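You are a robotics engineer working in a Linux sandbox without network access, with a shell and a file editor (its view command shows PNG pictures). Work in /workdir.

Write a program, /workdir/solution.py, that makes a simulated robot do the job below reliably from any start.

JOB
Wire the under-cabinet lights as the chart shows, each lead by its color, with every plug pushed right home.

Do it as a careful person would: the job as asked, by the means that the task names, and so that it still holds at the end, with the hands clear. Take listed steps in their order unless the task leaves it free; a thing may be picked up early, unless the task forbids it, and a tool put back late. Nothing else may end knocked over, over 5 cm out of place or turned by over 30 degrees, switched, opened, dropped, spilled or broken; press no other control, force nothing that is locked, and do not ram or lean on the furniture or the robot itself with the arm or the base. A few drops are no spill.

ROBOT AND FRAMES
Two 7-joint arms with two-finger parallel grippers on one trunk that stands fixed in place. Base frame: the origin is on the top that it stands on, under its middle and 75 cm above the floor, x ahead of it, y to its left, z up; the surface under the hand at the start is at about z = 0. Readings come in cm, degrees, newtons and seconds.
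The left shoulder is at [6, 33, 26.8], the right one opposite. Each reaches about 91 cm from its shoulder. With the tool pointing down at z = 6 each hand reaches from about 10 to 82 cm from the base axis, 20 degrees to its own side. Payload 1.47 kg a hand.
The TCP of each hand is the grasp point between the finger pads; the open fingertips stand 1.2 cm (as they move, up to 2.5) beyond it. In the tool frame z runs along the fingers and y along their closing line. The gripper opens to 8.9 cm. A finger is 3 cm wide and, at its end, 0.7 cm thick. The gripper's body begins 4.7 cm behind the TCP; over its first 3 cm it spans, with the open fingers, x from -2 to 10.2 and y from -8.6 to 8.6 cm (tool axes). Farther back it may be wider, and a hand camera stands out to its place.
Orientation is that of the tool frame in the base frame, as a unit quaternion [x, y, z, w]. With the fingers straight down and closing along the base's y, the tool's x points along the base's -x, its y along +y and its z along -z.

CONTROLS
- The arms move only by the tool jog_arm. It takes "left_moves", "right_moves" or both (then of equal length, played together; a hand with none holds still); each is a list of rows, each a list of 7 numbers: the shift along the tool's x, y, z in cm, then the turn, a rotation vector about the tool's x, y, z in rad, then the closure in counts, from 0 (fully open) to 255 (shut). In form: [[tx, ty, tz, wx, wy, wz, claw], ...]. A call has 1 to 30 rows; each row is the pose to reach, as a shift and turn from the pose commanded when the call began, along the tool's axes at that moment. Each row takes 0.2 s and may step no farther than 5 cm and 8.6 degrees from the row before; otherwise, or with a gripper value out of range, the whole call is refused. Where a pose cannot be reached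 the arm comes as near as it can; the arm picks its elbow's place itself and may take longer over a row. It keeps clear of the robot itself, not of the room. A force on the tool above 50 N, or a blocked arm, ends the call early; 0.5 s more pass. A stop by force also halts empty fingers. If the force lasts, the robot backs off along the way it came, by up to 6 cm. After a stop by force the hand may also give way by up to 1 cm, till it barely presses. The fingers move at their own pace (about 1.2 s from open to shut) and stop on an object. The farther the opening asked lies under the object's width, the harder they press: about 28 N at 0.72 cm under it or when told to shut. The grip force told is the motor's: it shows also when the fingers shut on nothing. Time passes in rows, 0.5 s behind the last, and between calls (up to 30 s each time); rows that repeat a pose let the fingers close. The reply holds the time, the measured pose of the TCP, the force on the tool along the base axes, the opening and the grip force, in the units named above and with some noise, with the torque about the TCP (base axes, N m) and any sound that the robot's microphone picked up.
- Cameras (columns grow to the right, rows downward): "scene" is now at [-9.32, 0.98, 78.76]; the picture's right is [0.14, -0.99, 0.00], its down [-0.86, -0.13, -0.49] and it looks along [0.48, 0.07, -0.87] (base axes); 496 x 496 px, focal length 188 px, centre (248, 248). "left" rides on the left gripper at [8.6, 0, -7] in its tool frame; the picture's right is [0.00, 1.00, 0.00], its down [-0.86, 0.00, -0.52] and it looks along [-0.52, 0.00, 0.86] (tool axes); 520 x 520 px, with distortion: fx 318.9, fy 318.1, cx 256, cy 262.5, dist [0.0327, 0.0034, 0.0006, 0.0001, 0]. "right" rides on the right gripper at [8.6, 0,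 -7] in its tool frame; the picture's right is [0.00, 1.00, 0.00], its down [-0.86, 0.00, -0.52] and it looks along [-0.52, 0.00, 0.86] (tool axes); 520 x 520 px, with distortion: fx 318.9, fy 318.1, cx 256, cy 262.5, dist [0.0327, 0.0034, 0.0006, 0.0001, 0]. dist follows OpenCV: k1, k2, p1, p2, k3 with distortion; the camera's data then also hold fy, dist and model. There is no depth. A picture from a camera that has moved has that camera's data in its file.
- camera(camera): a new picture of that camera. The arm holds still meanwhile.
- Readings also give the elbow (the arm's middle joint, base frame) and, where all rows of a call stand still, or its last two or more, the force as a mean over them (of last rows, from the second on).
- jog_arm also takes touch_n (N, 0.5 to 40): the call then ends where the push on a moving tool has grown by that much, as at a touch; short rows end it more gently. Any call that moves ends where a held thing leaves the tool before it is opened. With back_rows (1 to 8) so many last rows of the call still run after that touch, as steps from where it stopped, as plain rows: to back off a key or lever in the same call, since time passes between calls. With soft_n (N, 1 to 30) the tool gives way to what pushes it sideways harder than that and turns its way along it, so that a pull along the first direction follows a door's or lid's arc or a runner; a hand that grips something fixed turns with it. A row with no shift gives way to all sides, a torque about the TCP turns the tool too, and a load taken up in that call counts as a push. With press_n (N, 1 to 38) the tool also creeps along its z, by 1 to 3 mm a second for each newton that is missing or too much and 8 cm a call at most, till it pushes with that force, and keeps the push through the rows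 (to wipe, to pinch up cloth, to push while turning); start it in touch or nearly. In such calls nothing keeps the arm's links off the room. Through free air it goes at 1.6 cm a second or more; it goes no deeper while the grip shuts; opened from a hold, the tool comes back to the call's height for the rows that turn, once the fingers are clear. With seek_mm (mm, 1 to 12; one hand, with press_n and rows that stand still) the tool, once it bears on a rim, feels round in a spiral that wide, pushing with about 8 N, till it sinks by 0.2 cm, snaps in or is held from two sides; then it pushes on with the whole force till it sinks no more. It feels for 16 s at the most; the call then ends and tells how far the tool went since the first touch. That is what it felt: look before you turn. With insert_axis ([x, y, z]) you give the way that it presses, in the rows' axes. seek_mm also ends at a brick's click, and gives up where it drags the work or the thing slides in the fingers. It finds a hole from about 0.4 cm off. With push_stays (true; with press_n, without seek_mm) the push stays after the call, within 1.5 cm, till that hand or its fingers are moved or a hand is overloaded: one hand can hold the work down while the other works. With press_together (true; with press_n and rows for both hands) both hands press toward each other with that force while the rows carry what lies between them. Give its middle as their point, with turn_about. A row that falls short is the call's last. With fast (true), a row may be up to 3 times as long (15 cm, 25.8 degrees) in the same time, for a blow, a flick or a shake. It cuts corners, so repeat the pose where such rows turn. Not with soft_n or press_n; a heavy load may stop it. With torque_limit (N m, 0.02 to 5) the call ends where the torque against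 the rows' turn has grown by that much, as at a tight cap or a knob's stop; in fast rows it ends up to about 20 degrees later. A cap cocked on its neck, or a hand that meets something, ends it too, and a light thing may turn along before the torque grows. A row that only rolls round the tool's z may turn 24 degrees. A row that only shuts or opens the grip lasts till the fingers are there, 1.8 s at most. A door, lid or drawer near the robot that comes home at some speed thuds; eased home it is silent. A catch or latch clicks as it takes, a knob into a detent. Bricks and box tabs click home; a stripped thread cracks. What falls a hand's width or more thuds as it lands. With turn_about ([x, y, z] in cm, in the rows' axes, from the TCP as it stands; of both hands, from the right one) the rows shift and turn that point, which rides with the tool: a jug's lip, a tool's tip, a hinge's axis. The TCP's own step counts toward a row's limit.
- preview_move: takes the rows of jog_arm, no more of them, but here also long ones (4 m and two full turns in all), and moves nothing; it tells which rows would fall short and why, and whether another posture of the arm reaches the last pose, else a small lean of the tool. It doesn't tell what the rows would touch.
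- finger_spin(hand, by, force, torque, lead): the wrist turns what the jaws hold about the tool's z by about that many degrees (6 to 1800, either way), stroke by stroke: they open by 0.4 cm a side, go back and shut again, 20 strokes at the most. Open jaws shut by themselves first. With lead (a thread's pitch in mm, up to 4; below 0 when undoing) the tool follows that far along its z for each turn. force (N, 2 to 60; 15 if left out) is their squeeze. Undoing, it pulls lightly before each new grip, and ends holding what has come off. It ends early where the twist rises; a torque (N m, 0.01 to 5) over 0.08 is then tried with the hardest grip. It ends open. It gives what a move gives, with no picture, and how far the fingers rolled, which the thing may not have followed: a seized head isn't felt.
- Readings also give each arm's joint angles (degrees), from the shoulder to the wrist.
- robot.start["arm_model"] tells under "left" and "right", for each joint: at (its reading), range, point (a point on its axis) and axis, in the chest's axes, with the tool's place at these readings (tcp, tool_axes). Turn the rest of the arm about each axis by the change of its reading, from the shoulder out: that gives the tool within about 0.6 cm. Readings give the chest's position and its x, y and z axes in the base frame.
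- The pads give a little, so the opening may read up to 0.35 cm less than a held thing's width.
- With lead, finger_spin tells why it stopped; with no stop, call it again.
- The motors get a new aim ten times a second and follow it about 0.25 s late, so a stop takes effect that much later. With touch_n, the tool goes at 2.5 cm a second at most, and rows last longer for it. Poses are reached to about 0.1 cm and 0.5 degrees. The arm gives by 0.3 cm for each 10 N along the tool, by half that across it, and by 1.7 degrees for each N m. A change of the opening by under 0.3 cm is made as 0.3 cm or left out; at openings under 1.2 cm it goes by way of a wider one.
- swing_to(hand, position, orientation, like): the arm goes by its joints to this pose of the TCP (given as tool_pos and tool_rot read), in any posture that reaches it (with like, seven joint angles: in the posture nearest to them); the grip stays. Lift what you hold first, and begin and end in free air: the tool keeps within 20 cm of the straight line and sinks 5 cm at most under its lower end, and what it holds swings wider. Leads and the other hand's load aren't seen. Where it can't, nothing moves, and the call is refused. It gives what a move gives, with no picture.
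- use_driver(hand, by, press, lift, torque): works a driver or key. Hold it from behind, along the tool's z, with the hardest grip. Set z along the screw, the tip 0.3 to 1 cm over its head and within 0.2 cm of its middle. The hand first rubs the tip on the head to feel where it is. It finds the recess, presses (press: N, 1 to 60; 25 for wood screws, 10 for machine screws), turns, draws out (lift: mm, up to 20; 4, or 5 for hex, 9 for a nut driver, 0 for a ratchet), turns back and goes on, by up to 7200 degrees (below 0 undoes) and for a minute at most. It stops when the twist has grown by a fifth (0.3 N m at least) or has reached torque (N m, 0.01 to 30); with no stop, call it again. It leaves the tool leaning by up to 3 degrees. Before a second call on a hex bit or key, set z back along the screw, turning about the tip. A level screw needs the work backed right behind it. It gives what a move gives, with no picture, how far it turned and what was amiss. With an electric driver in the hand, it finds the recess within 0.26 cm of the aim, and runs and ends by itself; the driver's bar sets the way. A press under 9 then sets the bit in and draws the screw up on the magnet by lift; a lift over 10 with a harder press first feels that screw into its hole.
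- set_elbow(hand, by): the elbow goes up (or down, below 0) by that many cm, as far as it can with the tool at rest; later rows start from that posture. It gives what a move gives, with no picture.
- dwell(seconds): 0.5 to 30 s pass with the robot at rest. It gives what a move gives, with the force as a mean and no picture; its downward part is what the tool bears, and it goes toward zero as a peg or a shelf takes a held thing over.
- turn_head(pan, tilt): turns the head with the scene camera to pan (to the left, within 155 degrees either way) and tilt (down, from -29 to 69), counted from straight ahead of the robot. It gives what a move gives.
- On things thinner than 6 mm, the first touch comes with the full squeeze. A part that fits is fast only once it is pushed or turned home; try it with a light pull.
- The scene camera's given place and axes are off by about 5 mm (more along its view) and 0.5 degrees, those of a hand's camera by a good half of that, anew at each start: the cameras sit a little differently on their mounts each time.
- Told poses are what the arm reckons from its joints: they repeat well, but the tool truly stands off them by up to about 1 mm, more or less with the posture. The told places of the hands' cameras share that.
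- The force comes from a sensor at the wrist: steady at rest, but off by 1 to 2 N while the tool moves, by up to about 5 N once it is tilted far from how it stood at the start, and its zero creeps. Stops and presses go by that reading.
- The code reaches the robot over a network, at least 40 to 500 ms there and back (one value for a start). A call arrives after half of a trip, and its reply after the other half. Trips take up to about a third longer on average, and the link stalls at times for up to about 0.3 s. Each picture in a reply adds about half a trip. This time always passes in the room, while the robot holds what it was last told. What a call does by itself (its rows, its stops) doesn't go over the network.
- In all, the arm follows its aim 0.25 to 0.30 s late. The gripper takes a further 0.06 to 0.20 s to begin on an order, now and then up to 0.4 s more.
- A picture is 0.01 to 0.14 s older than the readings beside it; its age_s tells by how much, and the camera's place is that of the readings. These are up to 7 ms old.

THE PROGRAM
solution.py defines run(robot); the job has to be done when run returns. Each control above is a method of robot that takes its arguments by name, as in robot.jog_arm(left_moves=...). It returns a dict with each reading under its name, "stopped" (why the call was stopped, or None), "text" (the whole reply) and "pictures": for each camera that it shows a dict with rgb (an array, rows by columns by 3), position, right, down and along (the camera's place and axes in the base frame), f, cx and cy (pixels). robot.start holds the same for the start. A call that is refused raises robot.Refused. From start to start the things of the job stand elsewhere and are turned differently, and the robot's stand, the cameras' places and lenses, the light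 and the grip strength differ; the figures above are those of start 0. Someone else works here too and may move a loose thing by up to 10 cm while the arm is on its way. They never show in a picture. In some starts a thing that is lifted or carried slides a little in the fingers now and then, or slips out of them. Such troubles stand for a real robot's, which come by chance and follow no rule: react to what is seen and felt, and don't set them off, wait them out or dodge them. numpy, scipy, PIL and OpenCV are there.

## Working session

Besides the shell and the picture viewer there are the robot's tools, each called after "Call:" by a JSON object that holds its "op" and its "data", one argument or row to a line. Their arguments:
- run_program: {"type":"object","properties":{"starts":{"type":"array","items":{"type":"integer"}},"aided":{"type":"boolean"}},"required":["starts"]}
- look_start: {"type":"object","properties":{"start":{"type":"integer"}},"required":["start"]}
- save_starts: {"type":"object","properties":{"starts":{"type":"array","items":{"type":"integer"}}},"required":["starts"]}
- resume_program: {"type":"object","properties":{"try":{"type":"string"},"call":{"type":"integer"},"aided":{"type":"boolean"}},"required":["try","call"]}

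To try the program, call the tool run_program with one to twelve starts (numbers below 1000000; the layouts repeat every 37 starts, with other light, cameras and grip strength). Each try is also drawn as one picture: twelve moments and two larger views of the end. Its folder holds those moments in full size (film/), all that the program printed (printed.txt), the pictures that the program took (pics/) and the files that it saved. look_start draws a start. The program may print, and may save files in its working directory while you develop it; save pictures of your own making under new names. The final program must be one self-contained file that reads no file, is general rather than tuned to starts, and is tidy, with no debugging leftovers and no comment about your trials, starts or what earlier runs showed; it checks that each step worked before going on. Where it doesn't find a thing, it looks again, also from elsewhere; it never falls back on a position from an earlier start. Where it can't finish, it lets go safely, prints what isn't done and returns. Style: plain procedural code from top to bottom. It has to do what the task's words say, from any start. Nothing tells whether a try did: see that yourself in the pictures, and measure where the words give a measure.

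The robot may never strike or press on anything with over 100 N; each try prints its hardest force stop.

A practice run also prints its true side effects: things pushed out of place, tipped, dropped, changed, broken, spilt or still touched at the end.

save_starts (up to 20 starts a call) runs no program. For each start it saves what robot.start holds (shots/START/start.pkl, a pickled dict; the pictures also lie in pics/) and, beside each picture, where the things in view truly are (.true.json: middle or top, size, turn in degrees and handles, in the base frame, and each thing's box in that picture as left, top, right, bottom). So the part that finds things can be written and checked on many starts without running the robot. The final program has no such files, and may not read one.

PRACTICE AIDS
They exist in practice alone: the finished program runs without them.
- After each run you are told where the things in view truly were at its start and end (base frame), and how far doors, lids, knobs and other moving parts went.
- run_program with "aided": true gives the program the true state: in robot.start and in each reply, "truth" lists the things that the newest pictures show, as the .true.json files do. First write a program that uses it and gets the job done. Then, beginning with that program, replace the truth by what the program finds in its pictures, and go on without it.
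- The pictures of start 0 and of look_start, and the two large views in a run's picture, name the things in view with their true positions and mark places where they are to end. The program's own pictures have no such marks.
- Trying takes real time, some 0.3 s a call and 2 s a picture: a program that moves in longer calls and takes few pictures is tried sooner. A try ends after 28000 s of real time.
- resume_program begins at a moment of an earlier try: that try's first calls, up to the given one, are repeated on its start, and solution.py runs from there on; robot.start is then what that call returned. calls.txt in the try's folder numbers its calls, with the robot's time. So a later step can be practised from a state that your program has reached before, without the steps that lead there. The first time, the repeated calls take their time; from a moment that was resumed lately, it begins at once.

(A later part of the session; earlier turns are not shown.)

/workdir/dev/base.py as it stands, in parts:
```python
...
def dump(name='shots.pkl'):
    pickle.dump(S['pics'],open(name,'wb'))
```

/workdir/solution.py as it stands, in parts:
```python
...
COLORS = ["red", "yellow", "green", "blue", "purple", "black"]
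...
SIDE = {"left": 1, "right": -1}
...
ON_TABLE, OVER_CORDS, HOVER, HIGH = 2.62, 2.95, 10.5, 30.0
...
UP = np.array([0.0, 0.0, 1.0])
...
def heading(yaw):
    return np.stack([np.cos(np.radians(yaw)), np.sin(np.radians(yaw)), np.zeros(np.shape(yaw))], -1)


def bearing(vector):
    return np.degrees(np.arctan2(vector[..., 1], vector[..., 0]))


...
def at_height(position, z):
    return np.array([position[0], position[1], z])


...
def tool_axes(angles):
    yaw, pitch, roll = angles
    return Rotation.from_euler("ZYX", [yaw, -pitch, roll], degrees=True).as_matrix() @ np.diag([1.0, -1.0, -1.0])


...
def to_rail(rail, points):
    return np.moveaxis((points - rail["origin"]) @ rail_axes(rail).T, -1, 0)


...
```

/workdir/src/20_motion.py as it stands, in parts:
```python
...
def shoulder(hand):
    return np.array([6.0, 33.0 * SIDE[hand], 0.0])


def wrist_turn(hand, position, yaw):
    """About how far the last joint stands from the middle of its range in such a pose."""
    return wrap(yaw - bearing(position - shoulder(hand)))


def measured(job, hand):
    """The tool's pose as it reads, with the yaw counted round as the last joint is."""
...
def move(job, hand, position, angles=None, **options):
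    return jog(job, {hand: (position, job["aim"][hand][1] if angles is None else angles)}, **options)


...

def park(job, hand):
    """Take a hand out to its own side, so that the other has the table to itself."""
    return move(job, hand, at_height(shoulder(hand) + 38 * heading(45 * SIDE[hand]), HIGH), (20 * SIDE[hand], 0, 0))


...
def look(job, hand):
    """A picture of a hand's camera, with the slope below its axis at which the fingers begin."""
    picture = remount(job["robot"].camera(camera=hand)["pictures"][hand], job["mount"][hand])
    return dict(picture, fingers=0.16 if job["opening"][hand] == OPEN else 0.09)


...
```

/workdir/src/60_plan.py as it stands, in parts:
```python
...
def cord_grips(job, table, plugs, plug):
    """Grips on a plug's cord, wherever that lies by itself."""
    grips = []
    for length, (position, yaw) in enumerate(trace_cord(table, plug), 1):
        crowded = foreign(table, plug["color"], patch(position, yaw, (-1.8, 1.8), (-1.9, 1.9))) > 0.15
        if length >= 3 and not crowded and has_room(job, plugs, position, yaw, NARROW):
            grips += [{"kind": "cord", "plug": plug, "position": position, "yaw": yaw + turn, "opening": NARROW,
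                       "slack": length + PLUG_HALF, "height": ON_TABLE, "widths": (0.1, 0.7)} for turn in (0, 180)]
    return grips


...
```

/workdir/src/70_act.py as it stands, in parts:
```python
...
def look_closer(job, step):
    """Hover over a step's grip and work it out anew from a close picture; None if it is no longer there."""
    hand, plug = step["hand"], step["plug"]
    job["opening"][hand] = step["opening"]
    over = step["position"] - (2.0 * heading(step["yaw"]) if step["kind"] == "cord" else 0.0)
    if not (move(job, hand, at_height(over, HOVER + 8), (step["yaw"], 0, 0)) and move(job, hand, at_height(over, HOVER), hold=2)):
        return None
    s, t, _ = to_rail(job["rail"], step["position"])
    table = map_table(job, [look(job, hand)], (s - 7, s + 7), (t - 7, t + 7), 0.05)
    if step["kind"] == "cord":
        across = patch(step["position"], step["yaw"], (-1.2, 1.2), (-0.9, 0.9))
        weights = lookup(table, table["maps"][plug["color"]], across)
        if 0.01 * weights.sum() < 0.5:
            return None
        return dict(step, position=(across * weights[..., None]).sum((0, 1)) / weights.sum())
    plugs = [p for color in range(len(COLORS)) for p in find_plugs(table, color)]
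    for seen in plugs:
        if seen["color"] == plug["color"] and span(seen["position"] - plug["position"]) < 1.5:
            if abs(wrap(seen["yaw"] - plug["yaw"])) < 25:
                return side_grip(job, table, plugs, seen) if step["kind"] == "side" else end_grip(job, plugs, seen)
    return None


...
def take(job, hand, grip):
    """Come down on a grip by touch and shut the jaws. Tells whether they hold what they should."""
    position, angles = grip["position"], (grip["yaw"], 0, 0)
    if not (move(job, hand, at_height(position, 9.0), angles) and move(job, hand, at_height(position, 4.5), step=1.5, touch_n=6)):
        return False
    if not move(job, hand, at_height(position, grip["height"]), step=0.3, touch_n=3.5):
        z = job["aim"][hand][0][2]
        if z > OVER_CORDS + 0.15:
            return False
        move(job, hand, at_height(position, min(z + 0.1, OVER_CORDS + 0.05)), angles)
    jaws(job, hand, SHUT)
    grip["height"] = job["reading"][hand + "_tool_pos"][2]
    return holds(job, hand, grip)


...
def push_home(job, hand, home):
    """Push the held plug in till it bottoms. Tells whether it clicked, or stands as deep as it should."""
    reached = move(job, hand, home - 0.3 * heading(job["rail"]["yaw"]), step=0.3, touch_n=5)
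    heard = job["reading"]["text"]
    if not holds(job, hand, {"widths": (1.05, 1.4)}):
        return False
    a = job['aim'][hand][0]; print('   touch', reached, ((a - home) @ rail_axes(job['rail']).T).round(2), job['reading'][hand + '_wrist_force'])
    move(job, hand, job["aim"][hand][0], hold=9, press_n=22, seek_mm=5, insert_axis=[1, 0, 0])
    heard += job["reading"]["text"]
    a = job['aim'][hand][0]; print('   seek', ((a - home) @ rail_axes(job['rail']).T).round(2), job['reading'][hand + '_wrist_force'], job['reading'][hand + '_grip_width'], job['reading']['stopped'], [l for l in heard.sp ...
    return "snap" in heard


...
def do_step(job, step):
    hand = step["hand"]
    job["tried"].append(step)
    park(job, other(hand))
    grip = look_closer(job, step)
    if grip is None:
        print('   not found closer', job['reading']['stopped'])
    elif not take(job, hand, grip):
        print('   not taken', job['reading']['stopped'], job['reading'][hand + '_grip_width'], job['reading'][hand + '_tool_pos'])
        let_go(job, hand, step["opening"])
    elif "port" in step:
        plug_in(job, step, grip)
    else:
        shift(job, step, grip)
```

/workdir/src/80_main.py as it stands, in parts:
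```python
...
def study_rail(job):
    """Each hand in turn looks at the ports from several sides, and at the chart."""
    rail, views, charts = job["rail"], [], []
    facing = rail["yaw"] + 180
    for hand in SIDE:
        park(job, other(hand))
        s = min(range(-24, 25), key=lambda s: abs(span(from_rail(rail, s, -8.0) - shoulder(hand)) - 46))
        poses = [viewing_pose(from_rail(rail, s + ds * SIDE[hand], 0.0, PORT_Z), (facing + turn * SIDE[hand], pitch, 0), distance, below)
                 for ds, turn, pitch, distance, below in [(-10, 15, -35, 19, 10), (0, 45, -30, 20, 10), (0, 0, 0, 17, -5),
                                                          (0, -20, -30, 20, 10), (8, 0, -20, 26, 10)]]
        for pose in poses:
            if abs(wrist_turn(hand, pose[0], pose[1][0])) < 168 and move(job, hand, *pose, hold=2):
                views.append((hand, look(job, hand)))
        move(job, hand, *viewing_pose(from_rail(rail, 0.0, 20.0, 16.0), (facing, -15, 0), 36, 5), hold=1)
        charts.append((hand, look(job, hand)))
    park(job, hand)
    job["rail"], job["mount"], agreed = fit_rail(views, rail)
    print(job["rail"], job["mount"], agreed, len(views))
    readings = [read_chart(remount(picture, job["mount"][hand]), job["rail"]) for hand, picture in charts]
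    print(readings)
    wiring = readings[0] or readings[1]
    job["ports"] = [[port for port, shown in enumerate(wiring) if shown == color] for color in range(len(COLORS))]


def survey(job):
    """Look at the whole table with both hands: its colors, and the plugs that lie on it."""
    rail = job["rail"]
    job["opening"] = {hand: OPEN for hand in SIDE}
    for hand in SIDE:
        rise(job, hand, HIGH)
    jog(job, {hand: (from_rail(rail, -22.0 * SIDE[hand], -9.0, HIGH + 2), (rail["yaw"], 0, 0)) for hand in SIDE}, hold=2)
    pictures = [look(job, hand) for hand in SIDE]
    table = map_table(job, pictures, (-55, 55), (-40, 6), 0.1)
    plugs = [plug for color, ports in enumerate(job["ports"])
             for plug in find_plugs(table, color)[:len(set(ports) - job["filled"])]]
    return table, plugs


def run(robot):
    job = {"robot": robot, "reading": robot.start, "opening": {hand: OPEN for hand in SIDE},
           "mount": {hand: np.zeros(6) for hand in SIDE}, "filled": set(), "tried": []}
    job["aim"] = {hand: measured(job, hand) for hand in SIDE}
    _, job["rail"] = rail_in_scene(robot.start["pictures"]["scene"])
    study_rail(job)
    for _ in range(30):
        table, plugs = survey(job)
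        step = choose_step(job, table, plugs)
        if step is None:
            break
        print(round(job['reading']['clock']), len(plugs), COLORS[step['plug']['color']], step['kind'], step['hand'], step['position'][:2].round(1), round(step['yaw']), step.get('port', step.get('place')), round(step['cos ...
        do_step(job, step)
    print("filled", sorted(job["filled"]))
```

View /workdir/dev/m1.png

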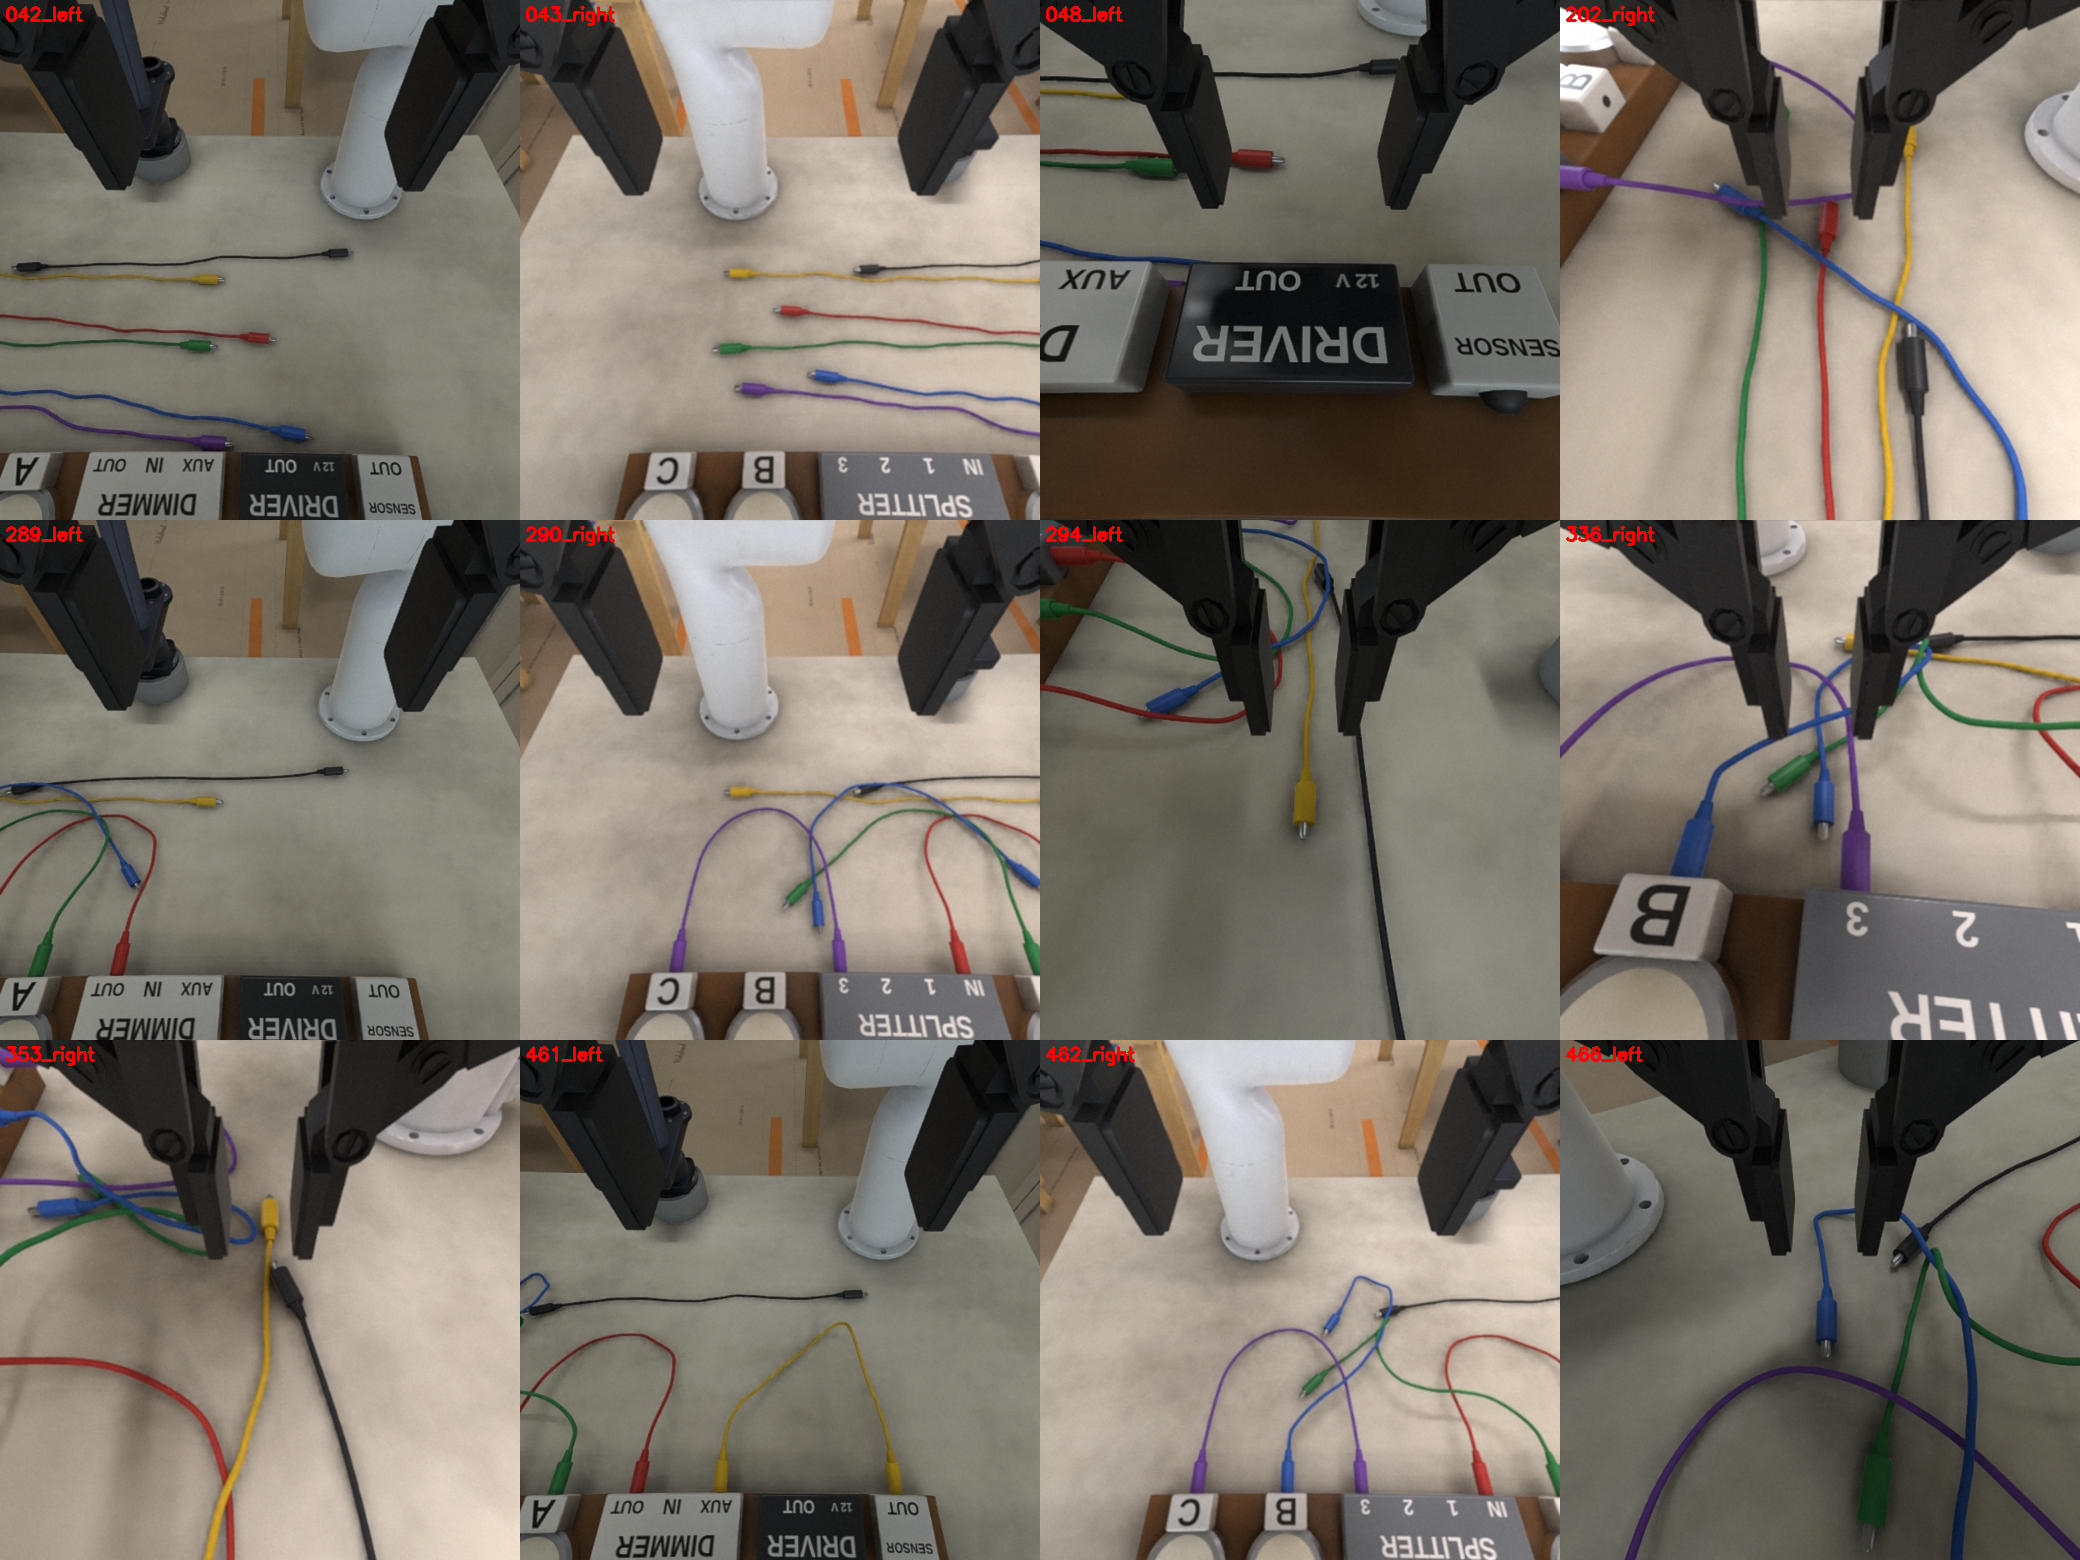

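```bash
cd /workdir && python - <<'E'
s=open('src/20_motion.py').read()
s=s.replace('''def park(job, hand):''','''def straighten(job, hand):
    """Bring the elbow back on top where the arm has wound itself aside. The hand must be high in free air."""
    joints = job["reading"][hand + "_joint angles"]
    position, angles = job["aim"][hand]
    like = [-SIDE[hand] * bearing(position - shoulder(hand)), -20, 0, 120, 0, 80, SIDE[hand] * wrist_turn(hand, position, angles[0])]
    if max(abs(joints[i] - like[i]) for i in (0, 2, 4)) < 30:
        return
    try:
        job["reading"] = job["robot"].swing_to(hand=hand, position=position.tolist(), like=[float(x) for x in like],
                                               orientation=Rotation.from_matrix(tool_axes(angles)).as_quat().tolist())
    except job["robot"].Refused:
        return
    job["aim"][hand] = measured(job, hand)


def park(job, hand):''')
open('src/20_motion.py','w').write(s)
s=open('src/80_main.py').read()
s=s.replace('''    pictures = [look(job, hand) for hand in SIDE]
''','''    pictures = [look(job, hand) for hand in SIDE]
    for hand in SIDE:
        straighten(job, hand)
''').replace("range(30)","range(36)")
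s=s.replace('''        print(round(job['reading']['clock']), len(plugs), COLORS[step['plug']['color']], step['kind'], step['hand'], step['position'][:2].round(1), round(step['yaw']), step.get('port', step.get('place')), round(step['cost'], 1))
''','').replace('''    print(job["rail"], job["mount"], agreed, len(views))
''','').replace('''    print(readings)
''','')
open('src/80_main.py','w').write(s)
s=open('src/70_act.py').read()
s=s.replace('''    over = step["position"] - (2.0 * heading(step["yaw"]) if step["kind"] == "cord" else 0.0)
    if not (move(job, hand, at_height(over, HOVER + 8), (step["yaw"], 0, 0)) and move(job, hand, at_height(over, HOVER), hold=2)):
        return None
    s, t, _ = to_rail(job["rail"], step["position"])
''','''    s, t, _ = to_rail(job["rail"], step["position"])
    beyond = to_rail(job["rail"], step["position"] + 8.6 * heading(step["yaw"]))[1] - max(t, -4.0)
    over = step["position"] - max(beyond, 0.0) * heading(job["rail"]["yaw"])
    if not move(job, hand, at_height(over, HOVER + 3), (step["yaw"], 0, 0), hold=2):
        return None
''')
s=s.replace('''        if z > OVER_CORDS + 0.15:
            return False
        move(job, hand, at_height(position, min(z + 0.1, OVER_CORDS + 0.05)), angles)
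''','''        if z > (ON_TABLE if grip["kind"] == "cord" else OVER_CORDS) + 0.15:
            return False
        move(job, hand, at_height(position, min(z + 0.05, OVER_CORDS + 0.05)), angles)
''')
import re
s=re.sub(r"\n *(a = job\['aim'\].*|print\(.*)","",s)
s=s.replace('''    if grip is None:
    elif not take''','''    if grip is None:
        return
    if not take''').replace("reached = move","move")
open('src/70_act.py','w').write(s)
s=open('src/60_plan.py').read()
s=s.replace('"widths": (0.1, 0.7)','"widths": (-1.0, 0.7)')
open('src/60_plan.py','w').write(s)
E
cat > dev/debug.py <<'E'


# ======================= development only: logging
import pickle, time as _time
_L = []; _S = []; _N = {'pic': 0, 'call': 0}; _JOB = {}
def _log(*a):
    _L.append(' '.join(str(x) for x in a))
def _r(x, n=2): return np.round(np.asarray(x, float), n).tolist()
class _Robot:
    def __init__(self, robot): self.r = robot; self.start = robot.start; self.Refused = robot.Refused
    def __getattr__(self, name):
        def call(**k):
            _N['call'] += 1
            try: r = getattr(self.r, name)(**k)
            except self.Refused as e:
                _log('      #', _N['call'], name, 'REFUSED', e); raise
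            if name == 'camera':
                _N['pic'] += 1; _N['truth'] = r.get('truth'); _log('      #', _N['call'], 'picture', _N['pic'], k['camera'])
            elif 'left_tool_pos' in r:
                for h in SIDE:
                    if h + '_moves' in k or k.get('hand') == h:
                        _log('      #', _N['call'], r['clock'], name[:5], h[0], _r(r[h + '_tool_pos']), 'F', r[h + '_wrist_force'], 'w', r[h + '_grip_width'], 'J', [round(j) for j in r[h + '_joint angles']],
                             {a: b for a, b in k.items() if a in ('touch_n', 'press_n')} or '', (r['stopped'] or '')[:110], [l for l in r['text'].split('\n') if l.startswith('heard') or 'short' in l] or '')
            return r
        return call
def _wrap(name, before=None, after=None):
    f = globals()[name]
    def g(*a, **k):
        if before: before(*a, **k)
        r = f(*a, **k)
        if after: after(r, *a, **k)
        return r
    globals()[name] = g
def _state(job): return {k: (set(v) if isinstance(v, set) else list(v) if isinstance(v, list) else dict(v) if isinstance(v, dict) else v) for k, v in job.items() if k not in ('robot', 'reading')}
def _step(job, step):
    _log('STEP', _N['call'], round(job['reading']['clock']), COLORS[step['plug']['color']], step['kind'], step['hand'], _r(step['position'][:2], 1), round(step['yaw']), '->', step['port'] if 'port' in step else _r(step['place'][:2], 0), 'cost', round(step['cost'], 1), 'pic', _N['pic'])
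def _truth(color, near):
    T = [t for t in _N.get('truth') or [] if t['name'] == COLORS[color] + ' plug']
    return min(T, key=lambda t: np.linalg.norm(t['centre'] - near), default=None)
def _closer(r, job, step):
    _S.append(('closer', _N['pic'], _state(job), step, r, _N.get('truth')))
    t = _truth(step['plug']['color'], step['plug']['position'])
    if r is None: _log('  closer: NONE', job['reading']['stopped'] or '')
    elif t and step['kind'] != 'cord':
        p = r['plug']; _log('  closer: h', r['height'], 'score', round(p['score'], 2), 'err', _r(np.array([heading(p['yaw']), heading(p['yaw'] + 90), UP]) @ (p['position'] - t['centre'])), 'tilt', t['tilt'])
def _push(job, hand, *a):
    if _JOB.get('aided'):
        job['robot'].camera(camera=hand); p, an = measured(job, hand); color = job['tried'][-1]['plug']['color']; t = _truth(color, p)
        _S.append(('held', _N['pic'], _state(job), hand, (p, an), t))
        if t: _log('  held:', _r(np.array([heading(an[0]), heading(an[0] + 90), UP]) @ (t['centre'] - p)), 'z', t['centre'][2], 'tilt', t['tilt'], 'yaw', t['yaw'])
def _pushed(r, job, hand, home, *a):
    _log('  pushed:', r, _r(to_rail(job['rail'], job['aim'][hand][0]) - to_rail(job['rail'], home)), job['reading'][hand + '_grip_width'], '' if r else 'FAILED')
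def _surveyed(r, job, *a):
    _JOB['job'] = job; _S.append(('survey', _N['pic'], _state(job), r[1], _N.get('truth'))); _log('SURVEY', _N['pic'], len(r[1]), 'loose', len(job['filled']), 'filled', '' if len(r[1]) + len(job['filled']) == 12 else 'MISSING')
_wrap('do_step', _step); _wrap('look_closer', None, _closer); _wrap('push_home', _push, _pushed); _wrap('survey', None, _surveyed)
_wrap('take', None, lambda r, job, hand, grip: _log('  take:', r, round(grip['height'], 2), job['reading'][hand + '_grip_width'], '' if r else 'FAILED'))
_wrap('fit_rail', None, lambda r, *a: _log('RAIL', _r(r[0]['origin']), _r(r[0]['yaw']), {h: _r(m, 3) for h, m in r[1].items()}, r[2]))
_run = run
def run(robot):
    _JOB['aided'] = 'truth' in robot.start
    try: _run(_Robot(robot))
    finally:
        open('log.txt', 'w').write('\n'.join(_L) + '\n'); pickle.dump(_S, open('states.pkl', 'wb'))
        print('steps', sum(l.startswith('STEP') for l in _L), 'none', sum('NONE' in l for l in _L), 'failed', sum('FAILED' in l for l in _L))
E
cat src/*.py dev/debug.py > solution.py; python -c "import solution"; sed -n '/def push_home/,$p' src/70_act.py
```

```text
def push_home(job, hand, home):
    """Push the held plug in till it bottoms. Tells whether it clicked, or stands as deep as it should."""
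    move(job, hand, home - 0.3 * heading(job["rail"]["yaw"]), step=0.3, touch_n=5)
    heard = job["reading"]["text"]
    if not holds(job, hand, {"widths": (1.05, 1.4)}):
        return False
    move(job, hand, job["aim"][hand][0], hold=9, press_n=22, seek_mm=5, insert_axis=[1, 0, 0])
    heard += job["reading"]["text"]
    return "snap" in heard


def plug_in(job, step, grip):
    """Carry the gripped plug to its port and push it home; if that fails, lay it down in front."""
    hand, port, angles = step["hand"], step["port"], (job["rail"]["yaw"], 0, 0)
    offset = (grip["height"] - PLUG_RADIUS + 0.05) * UP - GRIP_BACK * heading(angles[0])
    home, before = port_place(job, port) + offset, port_place(job, port, 2.2) + offset
    carried = (rise(job, hand, HOVER + 1, touch_n=12) and holds(job, hand, grip)
               and move(job, hand, at_height(before, HOVER + 1), angles, touch_n=12)
               and move(job, hand, before, step=1.0, touch_n=8) and holds(job, hand, grip))
    if carried and push_home(job, hand, home):
        job["filled"].add(port)
        let_go(job, hand, NARROW)
        return
    if carried:
        move(job, hand, before, angles, step=0.5)
        rise(job, hand, HOVER + 1)
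        move(job, hand, at_height(port_place(job, port, 11.0), HOVER + 1), touch_n=12)
    set_down(job, hand, grip)


def do_step(job, step):
    hand = step["hand"]
    job["tried"].append(step)
    park(job, other(hand))
    grip = look_closer(job, step)
    if grip is None:
        return
    if not take(job, hand, grip):
        let_go(job, hand, step["opening"])
    elif "port" in step:
        plug_in(job, step, grip)
    else:
        shift(job, step, grip)
```

Call:
{"op": "run_program", "data": {
  "starts": [0,3,8,9,13,16,25,31],
  "aided": true
}}

```text
start 0: the program ran to its end; ended at 839 s after 376 calls; force stops 0; side effects: none; picture: runs/010_start0/film.png
truly, at the start (base frame, cm): black lead middle [24.6, 24.9, 0.2]; black plug middle [29.8, 45.3, 0.6], turned -12.0 degrees; yellow lead middle [20.8, 2.5, 0.3]; red lead middle [32.0, 12.5, 0.2]; red plug middle [30.8, 33.4, 0.6], turned -4.0 degrees; red plug middle [29.9, -7.9, 0.6], turned 158.0 degrees; green lead middle [30.0, -1.1, 0.3]; green plug middle [39.0, 17.3, 0.6], turned -43.0 degrees; green plug middle [27.4, -21.7, 0.6], turned 180.0 degrees; blue lead middle [40.2, 12.9, 0.2]; blue plug middle [39.2, 33.9, 0.6], turned 3.0 degrees; blue plug middle [40.6, -8.2, 0.6], turned -178.0 degrees; purple lead middle [38.3, -2.2, 0.3]; purple plug middle [41.8, 18.4, 0.6], turned -1.0 degrees; purple plug middle [33.0, -22.5, 0.6], turned 170.0 degrees; wiring chart middle [64.0, 4.5, 13.3], turned -89.0 degrees
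truly, at the end (base frame, cm): black lead middle [31.9, 21.7, 2.4]; black plug middle [41.2, 29.4, 4.2], turned -89.0 degrees; black plug middle [41.2, 18.5, 4.2], turned -90.0 degrees; yellow lead middle [33.6, 26.0, 3.6]; yellow plug middle [41.1, 22.3, 4.2], turned -90.0 degrees; yellow plug middle [41.2, 38.4, 4.2], turned -87.0 degrees; red lead middle [25.9, 11.7, 1.2]; red plug middle [41.1, 14.6, 4.2], turned -89.0 degrees; red plug middle [27.5, -1.4, 0.6], turned -127.0 degrees; green lead middle [26.8, -3.6, 1.0]; green plug middle [19.9, 11.2, 0.6], turned -8.0 degrees; green plug middle [41.2, -3.1, 4.2], turned -91.0 degrees; blue lead middle [30.9, -7.2, 0.5]; blue plug middle [21.5, 10.8, 0.6], turned 12.0 degrees; blue plug middle [39.3, -17.7, 0.9], turned -97.0 degrees; purple lead middle [34.6, -13.6, 2.1]
filled [0, 1, 2, 3, 4, 6, 7, 9, 11]
steps 19 none 0 failed 4

start 3: the program ran to its end; ended at 794 s after 347 calls; force stops 0; side effects: none; picture: runs/010_start3/film.png
truly, at the start (base frame, cm): black lead middle [19.9, 7.1, 0.2]; black plug middle [18.6, 28.1, 0.6], turned 4.0 degrees; black plug middle [21.2, -14.0, 0.6], turned -176.0 degrees; yellow lead middle [22.3, -10.7, 0.2]; yellow plug middle [22.9, 10.4, 0.6], turned -1.0 degrees; yellow plug middle [21.8, -31.7, 0.6], turned 179.0 degrees; red lead middle [29.1, -3.8, 0.2]; red plug middle [30.8, 17.2, 0.6], turned -5.0 degrees; red plug middle [27.3, -24.8, 0.6], turned 175.0 degrees; green lead middle [31.5, -10.9, 0.2]; green plug middle [31.8, 10.1, 0.6], turned -3.0 degrees; green plug middle [32.1, -32.0, 0.6], turned -177.0 degrees; blue lead middle [37.9, 0.1, 0.2]; blue plug middle [40.8, 20.9, 0.6], turned -8.0 degrees; blue plug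 middle [35.3, -20.8, 0.6], turned 172.0 degrees; purple lead middle [39.0, -8.2, 0.2]
truly, at the end (base frame, cm): black lead middle [32.8, 9.6, 1.9]; black plug middle [41.2, 19.5, 4.2], turned -91.0 degrees; black plug middle [41.1, 8.6, 4.2], turned -92.0 degrees; yellow lead middle [31.0, 21.8, 3.1]; yellow plug middle [41.1, 12.3, 4.2], turned -90.0 degrees; yellow plug middle [41.1, 28.5, 4.3], turned -90.0 degrees; red lead middle [32.1, -5.9, 2.6]; red plug middle [41.2, 4.7, 4.2], turned -90.0 degrees; red plug middle [41.2, -9.4, 4.3], turned -90.0 degrees; green lead middle [31.9, -11.1, 2.2]; green plug middle [41.2, -2.5, 4.2], turned -88.0 degrees; green plug middle [41.1, -13.2, 4.3], turned -88.0 degrees; blue lead middle [32.7, -19.4, 2.4]; blue plug middle [41.2, -27.5, 4.2], turned 103.0 degrees; blue plug middle [41.2, -16.9, 4.2], turned 91.0 degrees; purple lead middle [33.8, -23.0, 4.2]
filled [0, 1, 2, 3, 4, 5, 6, 7, 8, 9, 10, 11]
steps 18 none 2 failed 0

start 8: the program ran to its end; ended at 975 s after 424 calls; force stops 0; side effects: none; picture: runs/010_start8/film.png
truly, at the start (base frame, cm): black lead middle [17.5, -12.9, 0.2]; black plug middle [18.9, 8.1, 0.6], turned -4.0 degrees; black plug middle [16.1, -33.9, 0.6], turned 176.0 degrees; yellow lead middle [24.7, -27.4, 0.2]; yellow plug middle [24.5, -6.3, 0.6], turned 0.0 degrees; yellow plug middle [24.9, -48.5, 0.6], turned -180.0 degrees; red lead middle [35.1, -3.2, 0.3]; red plug middle [30.4, 17.4, 0.6], turned 13.0 degrees; red plug middle [40.4, -23.6, 0.6], turned -170.0 degrees; green lead middle [35.7, -32.0, 0.2]; green plug middle [30.0, -11.6, 0.6], turned 15.0 degrees; green plug middle [41.1, -52.3, 0.6], turned -166.0 degrees;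 blue lead middle [36.2, -8.0, 0.3]; blue plug middle [40.2, 12.6, 0.6], turned -9.0 degrees; blue plug middle [33.5, -28.8, 0.6], turned 174.0 degrees; purple lead middle [36.9, -24.9, 0.3]
truly, at the end (base frame, cm): black lead middle [32.1, 6.7, 2.5]; black plug middle [41.2, -1.5, 4.2], turned -90.0 degrees; black plug middle [41.2, 9.5, 4.2], turned -90.0 degrees; yellow lead middle [31.5, 10.5, 3.1]; yellow plug middle [41.2, 2.3, 4.2], turned -90.0 degrees; yellow plug middle [41.2, 18.5, 4.3], turned -91.0 degrees; red lead middle [34.3, -17.6, 2.6]; red plug middle [41.1, -5.3, 4.2], turned -89.0 degrees; red plug middle [41.1, -19.4, 4.2], turned -113.0 degrees; green lead middle [30.7, -19.7, 2.2]; green plug middle [41.2, -12.5, 4.2], turned -98.0 degrees; green plug middle [41.1, -23.1, 4.2], turned -90.0 degrees; blue lead middle [36.2, -29.5, 1.5]; blue plug middle [41.2, -37.5, 4.2], turned -90.0 degrees; blue plug middle [38.4, -25.9, 0.6], turned -27.0 degrees; purple lead middle [34.0, -32.8, 3.1]
filled [0, 1, 2, 3, 4, 5, 6, 7, 9, 10, 11]
steps 26 none 8 failed 1

start 9: the program ran to its end; ended at 1326 s after 578 calls; force stops 0; side effects: none; picture: runs/010_start9/film.png
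truly, at the start (base frame, cm): black lead middle [16.5, 20.8, 0.2]; black plug middle [16.5, -0.3, 0.6], turned 180.0 degrees; yellow lead middle [23.0, 2.8, 0.2]; red lead middle [26.0, 15.5, 0.2]; red plug middle [26.1, 36.6, 0.6], turned 0.0 degrees; green lead middle [29.6, 15.5, 0.2]; green plug middle [30.0, 36.6, 0.6], turned -1.0 degrees; blue lead middle [39.9, 24.0, 0.2]; blue plug middle [38.7, 45.1, 0.6], turned 3.0 degrees; blue plug middle [41.4, 3.0, 0.6], turned -175.0 degrees; purple lead middle [40.9, 1.1, 0.2]; purple plug middle [41.2, 22.1, 0.6], turned -1.0 degrees; purple plug middle [40.7, -20.0, 0.6], turned 179.0 degrees; wiring chart middle [62.5, 15.4, 13.3], turned -89.0 degrees
truly, at the end (base frame, cm): black lead middle [30.3, 34.5, 2.2]; black plug middle [41.2, 28.5, 4.3], turned -91.0 degrees; yellow lead middle [35.9, 40.6, 1.7]; yellow plug middle [41.2, 32.3, 4.3], turned 89.0 degrees; red lead middle [30.0, 10.6, 1.5]; red plug middle [41.1, 24.6, 4.2], turned -88.0 degrees; green lead middle [31.3, 9.9, 1.5]; blue lead middle [34.7, 1.9, 2.9]; purple lead middle [33.9, -2.7, 2.3]; wiring chart middle [62.5, 15.4, 13.3], turned -89.0 degrees
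filled [0, 1, 2, 3, 4, 5, 6, 7, 8, 10, 11]
steps 36 none 10 failed 2

start 13: the program ran to its end; ended at 1344 s after 565 calls; force stops 0; side effects: none; picture: runs/010_start13/film.png
truly, at the start (base frame, cm): black lead middle [17.1, -17.1, 0.2]; black plug middle [15.1, 3.8, 0.6], turned 6.0 degrees; yellow lead middle [35.6, -29.9, 0.4]; yellow plug middle [41.4, -9.8, 0.7], turned -21.0 degrees; red lead middle [27.8, -10.8, 0.2]; red plug middle [28.8, 10.3, 0.6], turned -3.0 degrees; green lead middle [31.7, -19.1, 0.2]; green plug middle [31.0, 1.9, 0.6], turned 2.0 degrees; blue lead middle [40.3, -13.4, 0.3]; blue plug middle [40.8, 7.6, 0.6], turned 0.0 degrees; blue plug middle [40.4, -34.4, 0.6], turned 178.0 degrees; purple lead middle [39.2, -24.1, 0.3]; purple plug middle [39.7, -3.1, 0.6], turned -1.0 degrees; purple plug middle [38.5, -45.1, 0.6], turned 178.0 degrees; wiring chart middle [62.2, -18.6, 13.3], turned -92.0 degrees
truly, at the end (base frame, cm): black lead middle [30.5, 3.5, 2.1]; black plug middle [41.2, 9.5, 4.2], turned -90.0 degrees; black plug middle [41.2, -1.5, 4.2], turned -90.0 degrees; yellow lead middle [37.3, 9.3, 2.0]; yellow plug middle [41.2, 2.3, 4.2], turned 90.0 degrees; yellow plug middle [41.2, 18.5, 4.2], turned -89.0 degrees; red lead middle [26.3, -16.3, 1.7]; red plug middle [41.1, -5.3, 4.3], turned -89.0 degrees; red plug middle [23.1, -35.0, 0.6], turned -158.0 degrees; green lead middle [26.7, -19.6, 1.6]; green plug middle [41.2, -12.5, 4.2], turned -90.0 degrees; green plug middle [26.7, -37.1, 0.6], turned -162.0 degrees; blue lead middle [34.3, -38.4, 1.7]; blue plug middle [41.1, -37.5, 4.2], turned 90.0 degrees; blue plug middle [28.5, -34.3, 0.6], turned -87.0 degrees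; purple lead middle [28.8, -34.9, 0.9]
filled [0, 1, 2, 3, 4, 5, 10, 11]
steps 28 none 0 failed 9

start 16: the program ran to its end; ended at 845 s after 358 calls; force stops 0; side effects: none; picture: runs/010_start16/film.png
truly, at the start (base frame, cm): black lead middle [18.2, 4.8, 0.2]; black plug middle [20.1, 25.7, 0.6], turned -5.0 degrees; yellow lead middle [22.8, -11.0, 0.2]; yellow plug middle [25.0, 9.9, 0.6], turned -6.0 degrees; yellow plug middle [20.6, -32.0, 0.6], turned 174.0 degrees; red lead middle [27.1, 2.3, 0.2]; red plug middle [26.3, 23.4, 0.6], turned 2.0 degrees; green lead middle [41.1, -1.7, 0.2]; green plug middle [41.6, 19.4, 0.6], turned -1.0 degrees; green plug middle [40.6, -22.8, 0.6], turned 179.0 degrees; blue lead middle [39.0, 8.7, 0.3]; blue plug middle [38.4, 29.7, 0.6], turned 1.0 degrees; blue plug middle [41.6, -12.2, 0.7], turned -168.0 degrees; purple lead middle [38.6, -11.0, 0.2]; purple plug middle [39.5, 10.0, 0.6], turned -1.0 degrees; purple plug middle [37.6, -32.1, 0.6], turned 178.0 degrees
truly, at the end (base frame, cm): black lead middle [27.8, -2.5, 1.7]; black plug middle [41.2, 8.5, 4.3], turned 90.0 degrees; black plug middle [26.8, -21.6, 0.6], turned 8.0 degrees; yellow lead middle [33.2, 16.1, 3.7]; yellow plug middle [41.2, 12.2, 4.2], turned -88.0 degrees; yellow plug middle [41.2, 28.5, 4.2], turned -89.0 degrees; red lead middle [31.2, -5.3, 2.3]; red plug middle [41.2, 4.7, 4.2], turned -90.0 degrees; red plug middle [41.2, -9.4, 4.2], turned -90.0 degrees; green lead middle [30.5, -7.0, 2.4]; green plug middle [41.1, -2.5, 4.2], turned 91.0 degrees; green plug middle [41.1, -13.1, 4.2], turned 90.0 degrees; blue lead middle [36.8, -10.9, 4.3]; blue plug middle [41.2, -27.5, 4.2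], turned -90.0 degrees; blue plug middle [31.1, 7.6, 1.3], turned 52.0 degrees; purple lead middle [29.2, -24.2, 1.9]
filled [0, 2, 3, 4, 5, 6, 7, 9, 10]
steps 18 none 0 failed 1

start 25: the program ran to its end; ended at 972 s after 455 calls; force stops 0; side effects: none; picture: runs/010_start25/film.png
truly, at the start (base frame, cm): black lead middle [22.6, 9.6, 0.4]; black plug middle [25.5, 30.4, 0.6], turned -11.0 degrees; black plug middle [22.6, -11.3, 0.6], turned -174.0 degrees; yellow lead middle [21.8, -3.2, 0.3]; yellow plug middle [24.3, 17.5, 0.6], turned -16.0 degrees; red lead middle [27.8, -3.6, 0.2]; red plug middle [29.5, 17.4, 0.6], turned -5.0 degrees; red plug middle [26.1, -24.6, 0.6], turned 175.0 degrees; green lead middle [37.7, -22.9, 0.4]; green plug middle [30.6, -4.3, 0.6], turned 46.0 degrees; green plug middle [37.5, -43.7, 0.6], turned 177.0 degrees; blue lead middle [34.3, 6.1, 0.2]; blue plug middle [33.6, 27.1, 0.6], turned 2.0 degrees; blue plug middle [34.9, -15.0, 0.6], turned -178.0 degrees; purple lead middle [40.4, -14.8, 0.2]; purple plug middle [40.7, 6.3, 0.6], turned 0.0 degrees
truly, at the end (base frame, cm): black lead middle [32.6, 8.7, 2.6]; black plug middle [41.1, 19.4, 4.2], turned -86.0 degrees; black plug middle [41.2, 8.4, 4.2], turned -89.0 degrees; yellow lead middle [35.9, 13.8, 3.3]; yellow plug middle [34.5, 16.5, 0.6], turned -31.0 degrees; yellow plug middle [40.6, 28.2, 3.9], turned -73.0 degrees; red lead middle [33.2, -12.1, 2.1]; red plug middle [41.1, 4.6, 4.2], turned -86.0 degrees; red plug middle [35.0, -29.3, 0.6], turned -162.0 degrees; green lead middle [32.3, -12.0, 1.5]; green plug middle [41.1, -2.5, 4.1], turned -96.0 degrees; green plug middle [41.1, -13.1, 4.1], turned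 -90.0 degrees; blue lead middle [35.8, -20.5, 1.8]; blue plug middle [29.6, -26.8, 0.7], turned -178.0 degrees; blue plug middle [40.9, -27.5, 4.2], turned -84.0 degrees; purple lead middle [30.7, -28.9, 2.0]
filled [0, 1, 2, 3, 4, 5, 6, 7, 9, 10, 11]
steps 24 none 0 failed 6

start 31: the program ran to its end; ended at 1465 s after 585 calls; force stops 0; side effects: none; picture: runs/010_start31/film.png
truly, at the start (base frame, cm): black lead middle [18.1, 2.9, 0.3]; black plug middle [19.5, 23.9, 0.6], turned -4.0 degrees; black plug middle [17.1, -18.1, 0.6], turned 178.0 degrees; yellow lead middle [19.7, -3.8, 0.2]; yellow plug middle [25.3, 16.1, 0.6], turned -14.0 degrees; yellow plug middle [11.8, -22.8, 0.6], turned 167.0 degrees; red lead middle [25.6, 5.0, 0.2]; red plug middle [23.3, 26.0, 0.6], turned 6.0 degrees; red plug middle [27.9, -15.9, 0.6], turned -174.0 degrees; green lead middle [34.1, -18.6, 0.2]; green plug middle [24.7, 0.1, 0.6], turned 34.0 degrees; green plug middle [40.0, -38.7, 0.6], turned -167.0 degrees; blue lead middle [30.3, 5.0, 0.3]; blue plug middle [28.2, 25.9, 0.6], turned 7.0 degrees; blue plug middle [32.6, -16.0, 0.7], turned -171.0 degrees; purple lead middle [34.7, -6.1, 0.2]
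truly, at the end (base frame, cm): black lead middle [29.1, 4.9, 1.7]; black plug middle [41.1, 19.4, 4.2], turned 93.0 degrees; black plug middle [25.7, -14.7, 0.6], turned 7.0 degrees; yellow lead middle [32.9, 16.6, 2.7]; yellow plug middle [41.1, 12.3, 4.1], turned -90.0 degrees; yellow plug middle [40.9, 28.4, 4.2], turned -87.0 degrees; red lead middle [30.4, -2.3, 2.5]; red plug middle [41.2, 4.7, 4.2], turned -90.0 degrees; red plug middle [41.2, -9.4, 4.2], turned -90.0 degrees; green lead middle [32.6, -12.6, 2.4]; green plug middle [41.2, -2.5, 4.2], turned 92.0 degrees; green plug middle [41.1, -13.1, 4.2], turned -90.0 degrees; blue lead middle [32.5, -18.1, 2.6]; blue plug middle [41.2, -27.5, 4.2], turned -90.0 degrees; blue plug middle [41.1, -16.9, 4.3], turned -91.0 degrees; purple lead middle [33.9, -25.7, 2.0]
filled [0, 1, 2, 3, 4, 5, 6, 7, 8, 9, 10, 11]
steps 32 none 2 failed 9
```

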